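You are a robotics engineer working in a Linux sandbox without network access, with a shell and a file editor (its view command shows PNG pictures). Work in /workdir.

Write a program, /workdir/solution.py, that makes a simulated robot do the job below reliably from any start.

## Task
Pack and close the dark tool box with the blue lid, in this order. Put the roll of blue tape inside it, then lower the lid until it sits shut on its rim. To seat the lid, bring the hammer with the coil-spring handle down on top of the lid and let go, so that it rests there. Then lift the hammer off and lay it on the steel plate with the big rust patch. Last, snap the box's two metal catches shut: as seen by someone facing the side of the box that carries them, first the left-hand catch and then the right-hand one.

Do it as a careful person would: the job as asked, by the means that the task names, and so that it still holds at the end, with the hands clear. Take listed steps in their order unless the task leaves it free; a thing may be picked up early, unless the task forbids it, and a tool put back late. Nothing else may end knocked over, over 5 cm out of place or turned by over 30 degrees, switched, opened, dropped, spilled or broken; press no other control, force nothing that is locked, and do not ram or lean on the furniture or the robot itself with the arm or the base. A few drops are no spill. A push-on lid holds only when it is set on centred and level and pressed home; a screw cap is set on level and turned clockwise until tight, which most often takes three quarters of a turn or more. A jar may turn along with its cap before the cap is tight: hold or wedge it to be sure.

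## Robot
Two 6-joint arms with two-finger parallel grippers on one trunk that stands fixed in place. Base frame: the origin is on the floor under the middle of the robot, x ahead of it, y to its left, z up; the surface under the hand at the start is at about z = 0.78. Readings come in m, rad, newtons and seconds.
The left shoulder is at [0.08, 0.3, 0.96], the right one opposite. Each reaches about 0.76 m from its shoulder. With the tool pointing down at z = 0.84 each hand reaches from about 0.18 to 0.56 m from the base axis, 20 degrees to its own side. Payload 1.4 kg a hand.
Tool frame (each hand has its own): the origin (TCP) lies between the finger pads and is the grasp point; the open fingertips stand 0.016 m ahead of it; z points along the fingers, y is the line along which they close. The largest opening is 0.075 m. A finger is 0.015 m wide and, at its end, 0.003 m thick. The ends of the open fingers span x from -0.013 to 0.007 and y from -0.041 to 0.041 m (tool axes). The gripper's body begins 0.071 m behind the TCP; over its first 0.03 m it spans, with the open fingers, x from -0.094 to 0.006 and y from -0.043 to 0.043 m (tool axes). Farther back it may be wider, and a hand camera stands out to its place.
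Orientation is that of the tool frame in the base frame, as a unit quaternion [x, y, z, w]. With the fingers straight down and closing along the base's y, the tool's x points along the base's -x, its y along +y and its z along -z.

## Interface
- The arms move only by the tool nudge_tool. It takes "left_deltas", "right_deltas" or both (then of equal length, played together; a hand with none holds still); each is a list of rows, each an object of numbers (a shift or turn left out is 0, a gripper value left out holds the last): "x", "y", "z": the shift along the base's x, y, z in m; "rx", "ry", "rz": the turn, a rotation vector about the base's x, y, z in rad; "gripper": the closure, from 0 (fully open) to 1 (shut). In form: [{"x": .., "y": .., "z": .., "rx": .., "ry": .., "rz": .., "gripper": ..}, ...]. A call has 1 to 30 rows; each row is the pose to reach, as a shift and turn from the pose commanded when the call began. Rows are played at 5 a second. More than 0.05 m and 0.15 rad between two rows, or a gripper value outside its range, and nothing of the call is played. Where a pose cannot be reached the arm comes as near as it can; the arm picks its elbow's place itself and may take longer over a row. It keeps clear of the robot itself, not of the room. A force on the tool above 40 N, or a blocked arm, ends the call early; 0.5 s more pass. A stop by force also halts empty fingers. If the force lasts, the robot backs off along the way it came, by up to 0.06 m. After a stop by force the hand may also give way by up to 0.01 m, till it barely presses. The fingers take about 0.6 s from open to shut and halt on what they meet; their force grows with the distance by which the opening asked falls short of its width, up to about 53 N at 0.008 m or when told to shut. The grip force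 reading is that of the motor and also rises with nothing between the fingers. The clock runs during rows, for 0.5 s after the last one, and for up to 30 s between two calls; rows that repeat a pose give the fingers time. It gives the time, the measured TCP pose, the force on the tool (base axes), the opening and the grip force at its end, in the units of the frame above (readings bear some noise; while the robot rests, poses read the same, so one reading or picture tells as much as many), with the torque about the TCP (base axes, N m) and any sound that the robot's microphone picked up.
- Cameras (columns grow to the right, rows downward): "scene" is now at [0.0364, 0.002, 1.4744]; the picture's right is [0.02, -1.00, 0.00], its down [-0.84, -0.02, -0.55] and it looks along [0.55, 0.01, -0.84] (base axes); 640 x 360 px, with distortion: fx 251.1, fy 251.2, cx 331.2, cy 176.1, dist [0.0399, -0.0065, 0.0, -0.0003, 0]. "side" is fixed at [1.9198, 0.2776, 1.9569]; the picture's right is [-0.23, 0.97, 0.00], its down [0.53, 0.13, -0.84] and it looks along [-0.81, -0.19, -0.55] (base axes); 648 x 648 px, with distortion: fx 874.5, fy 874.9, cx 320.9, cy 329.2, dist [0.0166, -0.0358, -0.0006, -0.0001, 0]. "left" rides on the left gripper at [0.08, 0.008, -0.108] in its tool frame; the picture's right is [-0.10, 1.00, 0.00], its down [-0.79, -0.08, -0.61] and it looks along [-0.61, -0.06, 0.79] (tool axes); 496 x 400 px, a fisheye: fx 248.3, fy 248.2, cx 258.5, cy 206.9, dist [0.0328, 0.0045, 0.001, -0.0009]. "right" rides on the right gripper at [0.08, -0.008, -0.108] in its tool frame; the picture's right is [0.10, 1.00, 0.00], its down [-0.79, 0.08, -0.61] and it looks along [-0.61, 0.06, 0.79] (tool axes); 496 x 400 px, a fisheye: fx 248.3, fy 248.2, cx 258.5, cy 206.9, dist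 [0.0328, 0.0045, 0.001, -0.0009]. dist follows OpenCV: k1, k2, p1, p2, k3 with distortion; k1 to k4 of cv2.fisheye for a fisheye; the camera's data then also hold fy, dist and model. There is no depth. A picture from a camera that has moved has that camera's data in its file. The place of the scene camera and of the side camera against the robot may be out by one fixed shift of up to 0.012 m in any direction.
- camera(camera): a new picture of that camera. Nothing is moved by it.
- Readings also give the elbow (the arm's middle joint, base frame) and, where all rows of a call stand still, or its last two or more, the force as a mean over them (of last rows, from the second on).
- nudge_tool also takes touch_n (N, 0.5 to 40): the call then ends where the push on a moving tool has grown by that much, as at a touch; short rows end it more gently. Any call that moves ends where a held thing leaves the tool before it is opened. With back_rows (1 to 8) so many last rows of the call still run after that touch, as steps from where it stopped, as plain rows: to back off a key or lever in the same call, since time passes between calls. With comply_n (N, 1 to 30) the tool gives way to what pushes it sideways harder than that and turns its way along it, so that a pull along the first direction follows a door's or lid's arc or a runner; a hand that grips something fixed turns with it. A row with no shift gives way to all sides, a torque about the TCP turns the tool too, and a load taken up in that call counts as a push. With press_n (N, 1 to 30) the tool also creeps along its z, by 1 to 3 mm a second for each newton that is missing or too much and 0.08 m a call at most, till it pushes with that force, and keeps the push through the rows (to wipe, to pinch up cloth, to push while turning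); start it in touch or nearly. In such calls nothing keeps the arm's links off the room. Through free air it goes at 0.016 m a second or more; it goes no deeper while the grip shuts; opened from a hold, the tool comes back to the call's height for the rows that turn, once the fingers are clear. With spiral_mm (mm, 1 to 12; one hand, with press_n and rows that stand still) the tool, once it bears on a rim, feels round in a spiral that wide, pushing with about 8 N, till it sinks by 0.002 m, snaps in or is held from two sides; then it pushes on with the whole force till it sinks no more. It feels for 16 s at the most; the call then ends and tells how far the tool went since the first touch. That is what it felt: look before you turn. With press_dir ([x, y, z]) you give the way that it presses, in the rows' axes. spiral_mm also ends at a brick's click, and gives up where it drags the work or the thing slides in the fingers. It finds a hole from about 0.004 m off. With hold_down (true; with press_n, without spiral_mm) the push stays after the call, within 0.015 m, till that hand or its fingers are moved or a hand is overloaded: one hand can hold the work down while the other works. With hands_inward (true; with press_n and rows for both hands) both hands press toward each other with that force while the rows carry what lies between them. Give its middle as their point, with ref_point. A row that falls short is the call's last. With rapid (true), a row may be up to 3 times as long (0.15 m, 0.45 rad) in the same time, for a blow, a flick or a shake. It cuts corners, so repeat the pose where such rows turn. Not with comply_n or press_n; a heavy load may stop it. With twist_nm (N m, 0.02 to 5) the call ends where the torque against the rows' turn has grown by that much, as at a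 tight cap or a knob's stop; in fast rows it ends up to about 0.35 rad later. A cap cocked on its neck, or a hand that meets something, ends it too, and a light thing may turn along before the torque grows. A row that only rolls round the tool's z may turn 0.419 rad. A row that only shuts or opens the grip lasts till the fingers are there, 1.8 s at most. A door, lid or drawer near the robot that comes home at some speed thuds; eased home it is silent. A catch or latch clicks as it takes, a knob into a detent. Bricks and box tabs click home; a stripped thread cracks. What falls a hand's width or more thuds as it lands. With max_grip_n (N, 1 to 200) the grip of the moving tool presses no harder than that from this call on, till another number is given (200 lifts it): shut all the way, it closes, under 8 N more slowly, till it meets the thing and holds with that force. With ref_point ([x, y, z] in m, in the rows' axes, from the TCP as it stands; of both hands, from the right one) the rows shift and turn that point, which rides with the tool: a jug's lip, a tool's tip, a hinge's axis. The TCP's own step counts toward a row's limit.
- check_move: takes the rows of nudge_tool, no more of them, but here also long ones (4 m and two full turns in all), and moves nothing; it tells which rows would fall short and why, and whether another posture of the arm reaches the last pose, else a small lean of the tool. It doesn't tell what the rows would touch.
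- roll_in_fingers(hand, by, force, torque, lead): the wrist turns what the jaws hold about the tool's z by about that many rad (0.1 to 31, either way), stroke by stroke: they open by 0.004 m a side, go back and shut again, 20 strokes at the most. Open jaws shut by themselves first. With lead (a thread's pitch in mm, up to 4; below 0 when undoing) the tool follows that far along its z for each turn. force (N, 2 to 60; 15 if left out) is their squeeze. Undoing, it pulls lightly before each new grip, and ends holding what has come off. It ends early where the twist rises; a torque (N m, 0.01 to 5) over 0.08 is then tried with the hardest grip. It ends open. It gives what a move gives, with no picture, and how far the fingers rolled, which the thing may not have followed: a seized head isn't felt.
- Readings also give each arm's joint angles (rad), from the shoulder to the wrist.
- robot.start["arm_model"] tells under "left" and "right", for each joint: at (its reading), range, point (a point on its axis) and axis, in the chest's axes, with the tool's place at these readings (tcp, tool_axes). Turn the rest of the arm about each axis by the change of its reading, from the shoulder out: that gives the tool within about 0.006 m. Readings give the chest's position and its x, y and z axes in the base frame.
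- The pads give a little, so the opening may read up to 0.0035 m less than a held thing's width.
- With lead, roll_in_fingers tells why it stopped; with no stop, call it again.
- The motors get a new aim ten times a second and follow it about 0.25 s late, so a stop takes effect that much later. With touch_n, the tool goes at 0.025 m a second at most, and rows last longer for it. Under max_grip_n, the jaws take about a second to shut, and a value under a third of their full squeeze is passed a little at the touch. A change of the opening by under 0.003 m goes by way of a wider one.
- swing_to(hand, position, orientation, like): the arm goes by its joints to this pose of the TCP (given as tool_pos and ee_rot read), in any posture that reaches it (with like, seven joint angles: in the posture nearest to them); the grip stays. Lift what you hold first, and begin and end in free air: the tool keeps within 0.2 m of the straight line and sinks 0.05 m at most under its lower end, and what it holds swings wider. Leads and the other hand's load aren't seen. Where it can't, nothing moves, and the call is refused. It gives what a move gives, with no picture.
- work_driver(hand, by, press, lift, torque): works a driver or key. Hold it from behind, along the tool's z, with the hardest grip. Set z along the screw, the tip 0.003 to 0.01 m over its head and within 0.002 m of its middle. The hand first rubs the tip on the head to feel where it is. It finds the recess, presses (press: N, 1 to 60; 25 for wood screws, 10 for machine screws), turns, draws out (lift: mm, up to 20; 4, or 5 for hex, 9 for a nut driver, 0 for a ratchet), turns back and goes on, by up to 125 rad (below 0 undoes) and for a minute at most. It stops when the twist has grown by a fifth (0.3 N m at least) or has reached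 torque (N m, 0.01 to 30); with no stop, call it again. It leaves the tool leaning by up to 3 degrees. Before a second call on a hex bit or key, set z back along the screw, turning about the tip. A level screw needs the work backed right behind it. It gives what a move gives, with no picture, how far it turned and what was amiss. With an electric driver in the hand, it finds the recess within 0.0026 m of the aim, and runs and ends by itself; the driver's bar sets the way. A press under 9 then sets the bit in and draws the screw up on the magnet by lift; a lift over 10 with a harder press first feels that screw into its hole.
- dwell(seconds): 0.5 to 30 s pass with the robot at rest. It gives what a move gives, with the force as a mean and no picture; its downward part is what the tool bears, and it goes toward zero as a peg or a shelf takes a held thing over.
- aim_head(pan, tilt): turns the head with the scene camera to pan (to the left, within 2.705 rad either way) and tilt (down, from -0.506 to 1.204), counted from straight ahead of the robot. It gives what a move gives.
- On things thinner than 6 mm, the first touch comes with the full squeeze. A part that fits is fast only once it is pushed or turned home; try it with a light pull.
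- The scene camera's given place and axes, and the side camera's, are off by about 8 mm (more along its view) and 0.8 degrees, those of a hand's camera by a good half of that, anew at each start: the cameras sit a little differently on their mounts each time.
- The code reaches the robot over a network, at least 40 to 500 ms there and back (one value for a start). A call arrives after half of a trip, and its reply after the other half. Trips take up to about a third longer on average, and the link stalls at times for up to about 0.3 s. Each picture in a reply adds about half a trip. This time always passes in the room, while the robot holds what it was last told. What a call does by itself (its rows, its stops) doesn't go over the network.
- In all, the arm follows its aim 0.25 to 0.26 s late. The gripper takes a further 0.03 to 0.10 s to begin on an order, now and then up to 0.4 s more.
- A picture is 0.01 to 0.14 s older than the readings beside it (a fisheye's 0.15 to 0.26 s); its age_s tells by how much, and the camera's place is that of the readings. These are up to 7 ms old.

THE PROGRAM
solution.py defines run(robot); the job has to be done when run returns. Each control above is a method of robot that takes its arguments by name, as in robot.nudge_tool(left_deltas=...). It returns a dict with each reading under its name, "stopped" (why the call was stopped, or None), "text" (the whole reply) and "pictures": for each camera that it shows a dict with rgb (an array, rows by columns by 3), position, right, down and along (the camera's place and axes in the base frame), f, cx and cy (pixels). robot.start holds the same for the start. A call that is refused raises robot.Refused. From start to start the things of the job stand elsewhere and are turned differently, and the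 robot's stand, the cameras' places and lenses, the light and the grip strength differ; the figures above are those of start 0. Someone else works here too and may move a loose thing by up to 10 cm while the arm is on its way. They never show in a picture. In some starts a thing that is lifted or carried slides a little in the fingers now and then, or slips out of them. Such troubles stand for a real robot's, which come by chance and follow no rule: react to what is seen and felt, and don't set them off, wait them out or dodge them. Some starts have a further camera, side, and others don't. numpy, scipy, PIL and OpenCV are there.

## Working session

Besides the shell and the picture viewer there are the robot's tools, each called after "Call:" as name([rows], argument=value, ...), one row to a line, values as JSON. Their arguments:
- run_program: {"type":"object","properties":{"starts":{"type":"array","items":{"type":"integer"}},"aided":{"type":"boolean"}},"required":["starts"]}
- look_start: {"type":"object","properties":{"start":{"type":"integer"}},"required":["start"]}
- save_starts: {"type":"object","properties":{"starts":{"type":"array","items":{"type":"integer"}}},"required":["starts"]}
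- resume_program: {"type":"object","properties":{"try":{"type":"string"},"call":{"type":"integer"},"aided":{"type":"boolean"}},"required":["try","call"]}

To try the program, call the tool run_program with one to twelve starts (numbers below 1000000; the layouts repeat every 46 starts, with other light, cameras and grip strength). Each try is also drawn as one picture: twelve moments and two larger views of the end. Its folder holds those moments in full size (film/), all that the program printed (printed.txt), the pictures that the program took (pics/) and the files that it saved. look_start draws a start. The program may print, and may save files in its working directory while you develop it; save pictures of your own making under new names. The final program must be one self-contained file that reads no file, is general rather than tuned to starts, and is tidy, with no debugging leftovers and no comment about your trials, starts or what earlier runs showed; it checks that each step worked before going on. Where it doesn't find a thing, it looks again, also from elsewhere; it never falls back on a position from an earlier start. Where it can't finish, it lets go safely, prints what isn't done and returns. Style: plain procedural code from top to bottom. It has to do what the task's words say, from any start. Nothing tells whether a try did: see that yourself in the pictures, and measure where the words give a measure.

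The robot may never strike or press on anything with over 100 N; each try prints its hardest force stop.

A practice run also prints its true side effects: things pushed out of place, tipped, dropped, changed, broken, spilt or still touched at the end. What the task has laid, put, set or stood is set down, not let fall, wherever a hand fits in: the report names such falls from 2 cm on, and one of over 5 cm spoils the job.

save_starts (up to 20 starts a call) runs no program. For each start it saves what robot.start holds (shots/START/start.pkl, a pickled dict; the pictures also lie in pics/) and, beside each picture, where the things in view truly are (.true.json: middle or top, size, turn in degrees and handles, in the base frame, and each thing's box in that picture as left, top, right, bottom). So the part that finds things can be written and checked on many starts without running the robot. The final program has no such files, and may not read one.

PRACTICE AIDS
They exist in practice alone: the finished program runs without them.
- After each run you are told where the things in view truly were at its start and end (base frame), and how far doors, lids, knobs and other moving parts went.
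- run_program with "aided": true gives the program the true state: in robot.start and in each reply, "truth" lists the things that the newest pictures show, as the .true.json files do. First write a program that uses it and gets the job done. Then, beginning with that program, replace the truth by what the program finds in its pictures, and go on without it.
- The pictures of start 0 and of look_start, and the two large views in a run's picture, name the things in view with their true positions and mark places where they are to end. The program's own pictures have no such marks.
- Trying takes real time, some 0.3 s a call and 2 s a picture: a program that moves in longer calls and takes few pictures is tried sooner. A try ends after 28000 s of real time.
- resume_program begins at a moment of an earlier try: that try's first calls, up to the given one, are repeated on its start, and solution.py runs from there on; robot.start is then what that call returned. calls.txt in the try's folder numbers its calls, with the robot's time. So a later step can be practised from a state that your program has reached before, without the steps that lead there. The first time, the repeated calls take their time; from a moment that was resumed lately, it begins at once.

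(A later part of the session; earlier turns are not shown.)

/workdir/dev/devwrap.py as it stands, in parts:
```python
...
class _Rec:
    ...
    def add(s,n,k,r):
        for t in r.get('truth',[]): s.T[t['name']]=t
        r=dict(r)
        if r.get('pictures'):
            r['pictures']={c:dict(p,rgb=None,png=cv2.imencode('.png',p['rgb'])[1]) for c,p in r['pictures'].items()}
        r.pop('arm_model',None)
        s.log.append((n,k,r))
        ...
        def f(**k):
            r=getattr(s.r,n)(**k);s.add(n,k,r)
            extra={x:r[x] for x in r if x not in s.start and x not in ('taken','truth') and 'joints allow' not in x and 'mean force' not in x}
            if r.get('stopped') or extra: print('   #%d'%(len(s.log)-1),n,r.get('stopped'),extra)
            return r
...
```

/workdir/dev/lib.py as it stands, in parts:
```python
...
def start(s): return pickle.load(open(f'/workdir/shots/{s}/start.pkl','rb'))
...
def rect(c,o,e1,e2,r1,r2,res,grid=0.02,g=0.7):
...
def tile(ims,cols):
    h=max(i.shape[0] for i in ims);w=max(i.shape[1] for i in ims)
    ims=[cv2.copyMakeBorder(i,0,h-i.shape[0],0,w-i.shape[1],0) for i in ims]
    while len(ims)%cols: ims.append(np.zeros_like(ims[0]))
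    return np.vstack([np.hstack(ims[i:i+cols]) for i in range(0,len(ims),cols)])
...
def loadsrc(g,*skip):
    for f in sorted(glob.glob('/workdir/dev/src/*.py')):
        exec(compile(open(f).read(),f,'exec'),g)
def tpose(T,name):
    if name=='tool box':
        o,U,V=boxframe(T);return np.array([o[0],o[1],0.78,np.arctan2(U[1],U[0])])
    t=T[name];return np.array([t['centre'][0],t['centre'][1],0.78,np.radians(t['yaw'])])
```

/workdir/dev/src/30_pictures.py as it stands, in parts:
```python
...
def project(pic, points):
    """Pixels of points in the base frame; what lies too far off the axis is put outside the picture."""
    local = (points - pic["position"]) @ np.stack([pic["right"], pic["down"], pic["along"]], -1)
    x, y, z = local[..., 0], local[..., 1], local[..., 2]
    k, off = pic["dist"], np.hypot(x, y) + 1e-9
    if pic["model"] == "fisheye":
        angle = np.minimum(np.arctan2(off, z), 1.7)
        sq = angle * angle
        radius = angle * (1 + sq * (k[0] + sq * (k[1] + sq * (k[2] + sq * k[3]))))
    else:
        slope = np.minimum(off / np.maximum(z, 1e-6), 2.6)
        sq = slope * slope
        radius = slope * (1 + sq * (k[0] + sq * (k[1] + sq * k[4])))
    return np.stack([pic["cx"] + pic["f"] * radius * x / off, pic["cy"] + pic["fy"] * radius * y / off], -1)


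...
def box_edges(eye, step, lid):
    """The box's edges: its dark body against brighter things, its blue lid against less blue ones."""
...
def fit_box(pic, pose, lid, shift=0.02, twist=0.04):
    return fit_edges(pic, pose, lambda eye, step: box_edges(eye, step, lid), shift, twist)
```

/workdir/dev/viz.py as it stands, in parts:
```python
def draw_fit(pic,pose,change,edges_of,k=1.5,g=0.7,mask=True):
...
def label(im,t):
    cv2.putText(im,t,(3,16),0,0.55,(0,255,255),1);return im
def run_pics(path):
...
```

Call:
run_program(starts=[20], aided=true)

```text
start 20: the program ran to its end; ended at 140 s after 89 calls; force stops 0; side effects: none; picture: runs/009_start20/film.png
truly, at the start (base frame, m): masking tape middle [0.338, 0.1, 0.792], turned 90.0 degrees; tool box middle [0.546, -0.07, 0.841], turned 180.0 degrees; tool box lid middle [0.546, -0.245, 0.998], turned to 105.0 degrees (shut 0.0, open 105.0); chipping hammer middle [0.462, 0.261, 0.794], turned -10.0 degrees; rusty base plate middle [0.475, -0.308, 0.784], turned 175.0 degrees; left tool box catch middle [0.658, 0.06, 0.879], turned to 90.0 degrees (shut 0.0, open 90.0); right tool box catch middle [0.434, 0.06, 0.879], turned to 90.0 degrees (shut 0.0, open 90.0); small bolt middle [0.474, 0.55, 0.784], turned 90.0 degrees; fine grinding disc middle [0.598, 0.47, 0.789], turned 120.0 degrees; small bolt middle [0.514, 0.55, 0.784], turned 90.0 degrees; tube offcut middle [0.695, -0.55, 0.792], turned -170.0 degrees; socket switch middle [0.374, 0.695, 0.834], turned to 10.0 degrees (shut -10.0, open 10.0); fibre sanding disc middle [0.618, 0.631, 0.782], turned 120.0 degrees; fibre sanding disc middle [0.609, 0.641, 0.784], turned 160.0 degrees; vice jaw middle [0.298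, -0.81, 0.85], slid to -0.0 (shut 0.0, open 0.08); wire brush middle [0.75, 0.5, 0.8], turned 90.0 degrees
truly, at the end (base frame, m): masking tape middle [0.338, 0.1, 0.792], turned 90.0 degrees; tool box middle [0.546, -0.071, 0.841], turned 180.0 degrees; tool box lid middle [0.546, -0.069, 0.947], turned to -0.0 degrees (shut 0.0, open 105.0); chipping hammer middle [0.462, 0.261, 0.794], turned -10.0 degrees; rusty base plate middle [0.475, -0.308, 0.784], turned 175.0 degrees; left tool box catch middle [0.658, 0.043, 0.901], turned to 0.0 degrees (shut 0.0, open 90.0); right tool box catch middle [0.434, 0.043, 0.901], turned to 0.0 degrees (shut 0.0, open 90.0); socket switch middle [0.374, 0.695, 0.834], turned to 10.0 degrees (shut -10.0, open 10.0); small bolt middle [0.474, 0.55, 0.784], turned 90.0 degrees; vice jaw middle [0.298, -0.81, 0.85], slid to -0.0 (shut 0.0, open 0.08); grinder plug middle [0.375, 0.78, 0.842], turned 90.0 degrees; vice screw bar middle [0.223, -0.81, 0.826], turned to -0.0 degrees (shut 0.0, open 200.0); small bolt middle [0.514, 0.55, 0.784], turned 90.0 degrees; fine grinding disc middle [0.598, 0.47, 0.789], turned 120.0 degrees
truly, parts that move: tool box lid turns from 0 (shut) to 105 (open) degrees: 105 at the start, -0 to 105 on the way, -0 at the end; left tool box catch turns from 0 (shut) to 90 (open) degrees: 90 at the start, -0 to 90 on the way, 0 at the end; right tool box catch turns from 0 (shut) to 90 (open) degrees: 90 at the start, -0 to 90 on the way, 0 at the end; socket switch turns from -10 (shut) to 10 (open) degrees: 10 at the start, 10 to 10 on the way, 10 at the end; vice jaw slides from 0 (shut) to 80 (open) mm: -0 at the start, -0 to -0 on the way, -0 at the end; vice screw bar turns from 0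 (shut) to 200 (open) degrees: -0 at the start, -0 to -0 on the way, -0 at the end
114 0.152 0.077] err [  0.771  -4.022 -13.867] F [7.0, -2.4, -4.3] w 0.0 39.1
   truth [-0.0, 90.0, 90.0] [0.546, -0.07, 0.841] -180.0
catch 29 t 92.0 own [0.113 0.153 0.091] err [ -0.019  -4.467 -18.741] F [4.4, -1.9, -3.6] w 0.0 39.3
   truth [-0.0, 81.9, 90.0] [0.546, -0.07, 0.841] -180.0
catch 50 t 94.0 own [0.112 0.15  0.1  ] err [ -0.467  -2.004 -20.642] F [3.2, -0.2, -5.2] w 0.0 39.1
   truth [-0.0, 70.5, 90.0] [0.546, -0.07, 0.841] -180.0
catch 65 t 96.1 own [0.113 0.15  0.102] err [ -0.327   3.039 -25.833] F [8.7, -0.9, -6.1] w 0.0 38.3
   truth [-0.0, 66.2, 90.0] [0.546, -0.07, 0.841] -180.0
catch 80 t 98.2 own [0.114 0.145 0.107] err [  1.095   5.84  -26.74 ] F [3.1, 1.4, -5.0] w 0.0 38.6
   truth [-0.0, 45.0, 90.0] [0.546, -0.07, 0.841] -180.0
catch 90 t 100.0 own [0.114 0.143 0.108] err [  1.236   9.776 -28.567] F [-1.4, 2.7, -2.8] w 0.0 38.2
   truth [-0.0, 39.0, 90.0] [0.546, -0.07, 0.841] -180.0
   #62 nudge_tool None {'heard': 'click'}
catch 105 t 102.1 own [0.116 0.134 0.114] err [  2.543  10.151 -23.856] F [-0.1, 2.2, -2.7] w 0.0 39.0
   truth [-0.0, -0.0, 90.0] [0.546, -0.07, 0.841] 180.0
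   truth [-0.0, 0.0, 90.0] [0.546, -0.071, 0.841] 180.0
[-1.493  0.005 -1.6    0.   ] 0.022680425760064356
   fit left [-1.303 -7.788  1.688  0.051] 0.66 [-1.407  1.829 -0.099]
under t 118.0 own [-0.115  0.145  0.073] err [-0.568  1.218 -1.224] F [-1.9, 0.1, 2.6] w 0.0 39.2
catch 0 t 120.3 own [-0.114  0.153  0.084] err [ 0.888 -3.032 -7.   ] F [2.4, -0.3, -3.0] w 0.0 38.9
   truth [-0.0, 0.0, 90.0] [0.546, -0.071, 0.841] 180.0
catch 29 t 122.6 own [-0.114  0.155  0.1  ] err [ 0.385 -1.977 -9.374] F [1.7, -1.2, -3.4] w 0.0 39.5
   truth [-0.0, 0.0, 77.5] [0.546, -0.071, 0.841] 180.0
catch 50 t 124.6 own [-0.115  0.153  0.112] err [-0.198  0.487 -9.475] F [1.2, 1.1, -2.0] w 0.0 39.2
   truth [-0.0, 0.0, 52.1] [0.546, -0.071, 0.841] 180.0
catch 65 t 126.7 own [-0.114  0.148  0.12 ] err [ 0.423  2.23  -8.466] F [3.5, 1.4, -4.1] w 0.0 38.8
   truth [-0.0, 0.0, 33.1] [0.546, -0.071, 0.841] 180.0
catch 80 t 128.7 own [-0.115  0.141  0.125] err [ 0.25   2.731 -9.074] F [2.4, 0.8, -4.5] w 0.0 39.1
   truth [-0.0, 0.0, 13.4] [0.546, -0.071, 0.841] 180.0
   #83 nudge_tool None {'heard': 'click'}
catch 90 t 130.7 own [-0.116  0.136  0.126] err [ -0.929   2.768 -10.5  ] F [-0.2, 1.2, -2.7] w 0.0 38.8
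   truth [-0.0, 0.0, -0.0] [0.546, -0.071, 0.841] 180.0
   truth [-0.0, 0.0, 0.0] [0.546, -0.071, 0.841] 180.0
   truth [-0.0, 0.0, 0.0] [0.546, -0.071, 0.841] 180.0
```

```bash
cd /workdir; cut -c1-170 runs/009_start20/printed.txt | head -70
```

```text
   truth [105.0, 90.0, 90.0] [0.546, -0.07, 0.841] 180.0
[-0.016  0.638 -0.192  0.   ] 0.14720604056289546
   fit right [-14.084  -0.674  -2.824  -0.018] 0.48 [ 3.302  2.318 -1.315]
at bar t 17.5 own [-0.018 -0.204  0.204] err [-2.36  -4.247 -4.205] F [-5.5, -1.8, 1.1] w 0.0451 0.2
   truth [105.0, 90.0, 90.0] [0.546, -0.07, 0.841] -180.0
gripped t 20.6 own [-0.014 -0.204  0.209] err None F [-2.5, -1.9, 0.4] w 0.0228 22.8
lid 90 t 23.1 own [-0.013 -0.183  0.232] err [ 3.232 -7.931  1.624] F [-0.8, -3.8, -3.2] w 0.0225 20.3
   truth [92.4, 90.0, 90.0] [0.547, -0.069, 0.841] -180.0
   truth [89.1, 90.0, 90.0] [0.547, -0.069, 0.841] -180.0
gripped t 31.4 own [-0.012 -0.18   0.233] err None F [-0.4, -2.4, 1.1] w 0.0228 21.7
lid 78 t 33.6 own [-0.01  -0.156  0.247] err [ 6.025 -4.677  5.395] F [1.2, -3.3, -1.2] w 0.0222 20.9
   truth [78.7, 90.0, 90.0] [0.547, -0.069, 0.841] -180.0
   truth [75.9, 90.0, 90.0] [0.547, -0.069, 0.841] -180.0
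lid 59 t 44.1 own [-0.01  -0.112  0.257] err [6.113 0.725 7.125] F [0.0, -0.9, -0.2] w 0.022 20.2
   truth [58.8, 90.0, 90.0] [0.547, -0.069, 0.841] -180.0
lid 40 t 47.5 own [-0.008 -0.066  0.252] err [7.599 2.721 6.832] F [-2.8, -0.9, -0.7] w 0.0219 21.1
   truth [38.3, 90.0, 90.0] [0.547, -0.069, 0.841] -180.0
lid 20 t 51.2 own [-0.007 -0.026  0.229] err [9.087 4.261 4.131] F [-0.5, -0.4, -2.0] w 0.0222 21.7
   truth [17.2, 90.0, 90.0] [0.547, -0.069, 0.841] -180.0
lid 10 t 55.2 own [-0.007 -0.008  0.212] err [8.682 5.662 2.066] F [-2.1, -1.6, -3.0] w 0.0224 22.4
   truth [6.3, 90.0, 90.0] [0.547, -0.069, 0.841] -180.0
lid 5 t 58.1 own [-0.008 -0.001  0.202] err [8.179 5.887 0.148] F [-1.3, -2.2, -4.0] w 0.0224 22.6
   truth [0.6, 90.0, 90.0] [0.546, -0.07, 0.841] -180.0
lid 0 t 61.0 own [-0.008  0.002  0.2  ] err [7.777 2.269 7.124] F [-3.6, -4.8, -1.6] w 0.0225 24.0
   truth [-0.0, 90.0, 90.0] [0.546, -0.07, 0.841] -180.0
lid -3 t 63.5 own [-0.008  0.003  0.199] err [ 7.676 -0.696 11.966] F [-3.9, -6.0, 0.4] w 0.0227 24.5
   truth [-0.0, 90.0, 90.0] [0.546, -0.07, 0.841] -180.0
   truth [-0.0, 90.0, 90.0] [0.546, -0.07, 0.841] -180.0
[-1.469  0.021  1.499 -0.   ] 0.0277523288253668
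   fit left [-3.739 -9.667  8.577  0.329] 0.63 [ 0.993  2.028 -0.403]
under t 87.4 own [0.112 0.144 0.074] err [-0.453 -0.373 -0.191] F [-10.2, 2.5, 4.5] w 0.0 39.2
catch 0 t 89.7 own [0.114 0.152 0.077] err [  0.771  -4.022 -13.867] F [7.0, -2.4, -4.3] w 0.0 39.1
   truth [-0.0, 90.0, 90.0] [0.546, -0.07, 0.841] -180.0
catch 29 t 92.0 own [0.113 0.153 0.091] err [ -0.019  -4.467 -18.741] F [4.4, -1.9, -3.6] w 0.0 39.3
   truth [-0.0, 81.9, 90.0] [0.546, -0.07, 0.841] -180.0
catch 50 t 94.0 own [0.112 0.15  0.1  ] err [ -0.467  -2.004 -20.642] F [3.2, -0.2, -5.2] w 0.0 39.1
   truth [-0.0, 70.5, 90.0] [0.546, -0.07, 0.841] -180.0
catch 65 t 96.1 own [0.113 0.15  0.102] err [ -0.327   3.039 -25.833] F [8.7, -0.9, -6.1] w 0.0 38.3
   truth [-0.0, 66.2, 90.0] [0.546, -0.07, 0.841] -180.0
catch 80 t 98.2 own [0.114 0.145 0.107] err [  1.095   5.84  -26.74 ] F [3.1, 1.4, -5.0] w 0.0 38.6
   truth [-0.0, 45.0, 90.0] [0.546, -0.07, 0.841] -180.0
catch 90 t 100.0 own [0.114 0.143 0.108] err [  1.236   9.776 -28.567] F [-1.4, 2.7, -2.8] w 0.0 38.2
   truth [-0.0, 39.0, 90.0] [0.546, -0.07, 0.841] -180.0
   #62 nudge_tool None {'heard': 'click'}
catch 105 t 102.1 own [0.116 0.134 0.114] err [  2.543  10.151 -23.856] F [-0.1, 2.2, -2.7] w 0.0 39.0
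   truth [-0.0, -0.0, 90.0] [0.546, -0.07, 0.841] 180.0
   truth [-0.0, 0.0, 90.0] [0.546, -0.071, 0.841] 180.0
[-1.493  0.005 -1.6    0.   ] 0.022680425760064356
   fit left [-1.303 -7.788  1.688  0.051] 0.66 [-1.407  1.829 -0.099]
under t 118.0 own [-0.115  0.145  0.073] err [-0.568  1.218 -1.224] F [-1.9, 0.1, 2.6] w 0.0 39.2
catch 0 t 120.3 own [-0.114  0.153  0.084] err [ 0.888 -3.032 -7.   ] F [2.4, -0.3, -3.0] w 0.0 38.9
   truth [-0.0, 0.0, 90.0] [0.546, -0.071, 0.841] 180.0
catch 29 t 122.6 own [-0.114  0.155  0.1  ] err [ 0.385 -1.977 -9.374] F [1.7, -1.2, -3.4] w 0.0 39.5
   truth [-0.0, 0.0, 77.5] [0.546, -0.071, 0.841] 180.0
catch 50 t 124.6 own [-0.115  0.153  0.112] err [-0.198  0.487 -9.475] F [1.2, 1.1, -2.0] w 0.0 39.2
   truth [-0.0, 0.0, 52.1] [0.546, -0.071, 0.841] 180.0
catch 65 t 126.7 own [-0.114  0.148  0.12 ] err [ 0.423  2.23  -8.466] F [3.5, 1.4, -4.1] w 0.0 38.8
   truth [-0.0, 0.0, 33.1] [0.546, -0.071, 0.841] 180.0
catch 80 t 128.7 own [-0.115  0.141  0.125] err [ 0.25   2.731 -9.074] F [2.4, 0.8, -4.5] w 0.0 39.1
   truth [-0.0, 0.0, 13.4] [0.546, -0.071, 0.841] 180.0
   #83 nudge_tool None {'heard': 'click'}
catch 90 t 130.7 own [-0.116  0.136  0.126] err [ -0.929   2.768 -10.5  ] F [-0.2, 1.2, -2.7] w 0.0 38.8
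   truth [-0.0, 0.0, -0.0] [0.546, -0.071, 0.841] 180.0
   truth [-0.0, 0.0, 0.0] [0.546, -0.071, 0.841] 180.0
   truth [-0.0, 0.0, 0.0] [0.546, -0.071, 0.841] 180.0
```

```bash
cd /workdir; cat > dev/t_v.py <<'E'
import sys; sys.path.insert(0,'/workdir/dev')
from lib import *
loadsrc(globals());exec(open('/workdir/dev/viz.py').read())
ims=[]
for i,w,pic,T in run_pics(sys.argv[1]):
    if pic['name']=='scene': continue
    lid=np.radians(T['tool box lid']['now']);tb=tpose(T,'tool box')
    pose,score,ch=fit_box(pic,tb,lid)
    ims.append(label(draw_fit(pic,tb,ch,lambda e,s:box_edges(e,s,lid),1.0),'%d %.2f %s'%(i,score,np.round((pose-tb)*[1000,1000,1000,57.3]))))
cv2.imwrite('dev/m0.png',tile(ims,3))
E
python3 dev/t_v.py runs/009_start20
```

```text
(no output)
```

View /workdir/dev/m0.png

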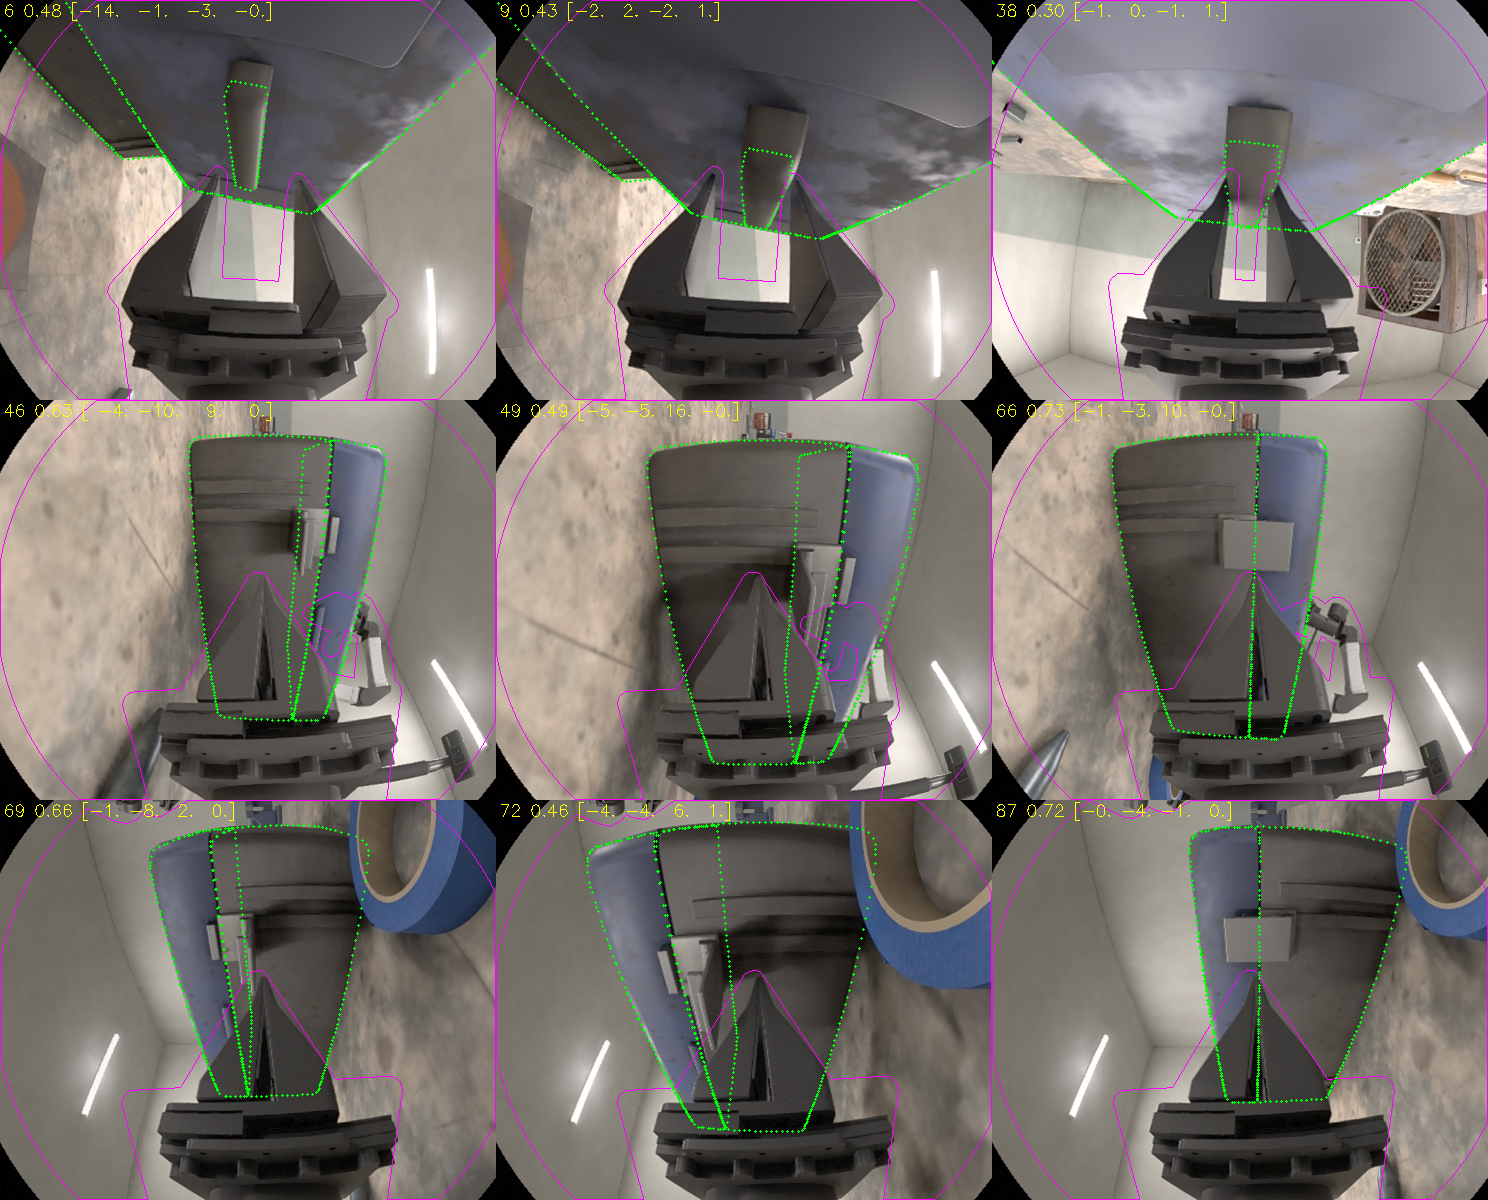

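```bash
cd /workdir; ls runs/009_start20/pics/*.png | tr '\n' ' ' | sed 's#runs/009_start20/pics/##g'; python3 - <<'E'
import cv2,numpy as np,sys,glob
sys.path.insert(0,'dev');from lib import *
P='runs/009_start20/pics/'
def crop(f,x0,y0,x1,y1,k,g=0.6):
    im=cv2.imread(P+f)[y0:y1,x0:x1];im=np.clip(255*(im/255.)**g,0,255).astype(np.uint8);return cv2.resize(im,None,fx=k,fy=k,interpolation=cv2.INTER_CUBIC)
fs=sorted(glob.glob(P+'*_right.png'));sd=sorted(glob.glob(P+'*_side.png'));sc=sorted(glob.glob(P+'*_scene.png'))
n=lambda f:f.split('/')[-1]
cv2.imwrite('dev/m0.png',tile([crop(n(fs[1]),180,40,330,220,3),crop(n(sd[-1]),200,260,400,500,2.25),crop(n(sc[-1]),280,60,430,240,3),crop(n(sd[1]),130,220,330,460,2.25)],4))
E
```

```text
000_left.png 000_right.png 000_scene.png 000_side.png 004_scene.png 008_right.png 011_right.png 012_side.png 016_side.png 020_side.png 024_side.png 027_side.png 031_side.png 034_side.png 036_side.png 039_side.png 041_side.png 044_side.png 046_side.png 047_right.png 051_side.png 058_left.png 062_left.png 064_side.png 067_side.png 069_side.png 071_side.png 074_side.png 076_side.png 078_side.png 081_side.png 082_left.png 086_left.png 089_left.png 092_side.png 094_side.png 096_side.png 098_side.png 101_side.png 103_side.png 105_side.png 106_left.png 109_scene.png 
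```

View /workdir/dev/m0.png

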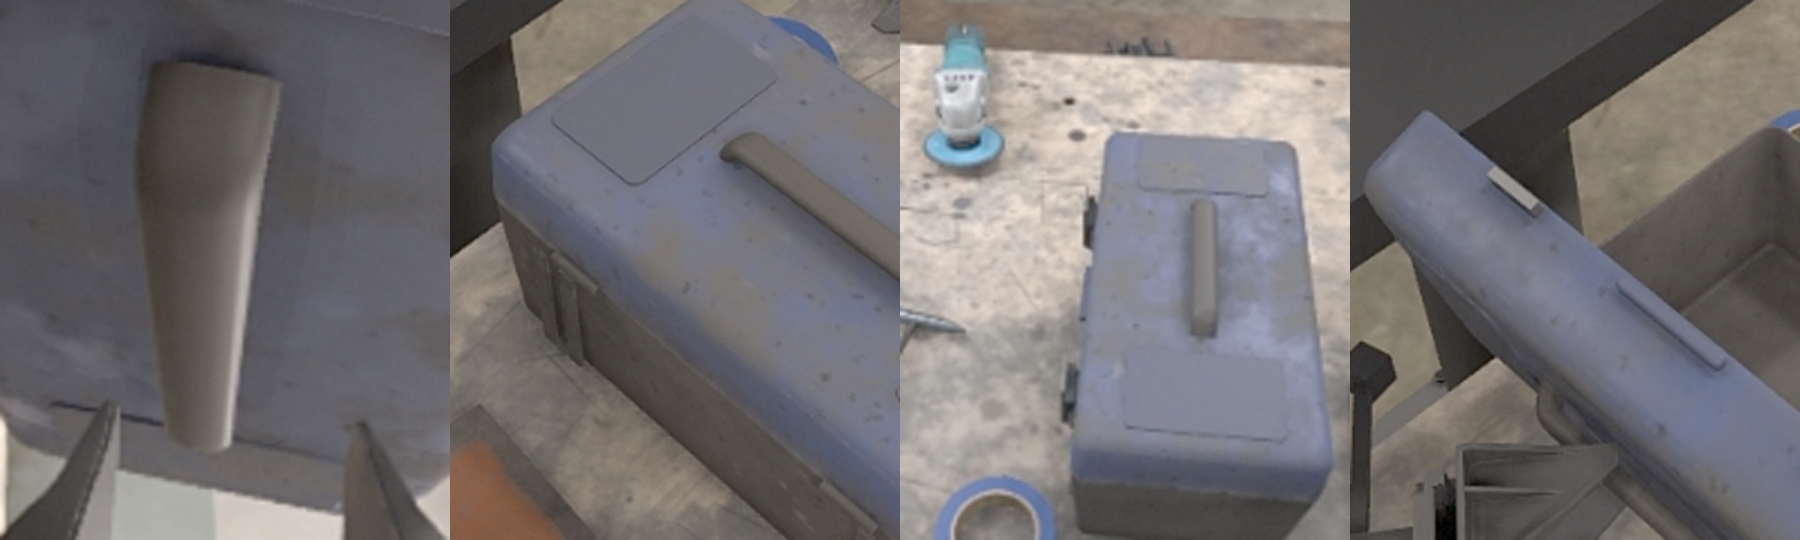

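```bash
cd /workdir; python3 - <<'E'
import sys;sys.path.insert(0,'dev');from lib import *
ims=[]
for s in (1,3,9,16,22,29,35,50):
    c=start(s)['pictures']['scene'];c={k:(np.array(v) if k in('position','right','down','along','dist') else v) for k,v in c.items()}
    im=rect(c,[0,0,0.79],[0,-1,0],[1,0,0],(-0.65,0.75),(0.15,0.9),0.003,0,0.8);cv2.putText(im,str(s),(3,16),0,0.6,(0,255,255),2);ims.append(im)
cv2.imwrite('dev/m0.png',tile(ims,3))
E
```

```text
(no output)
```

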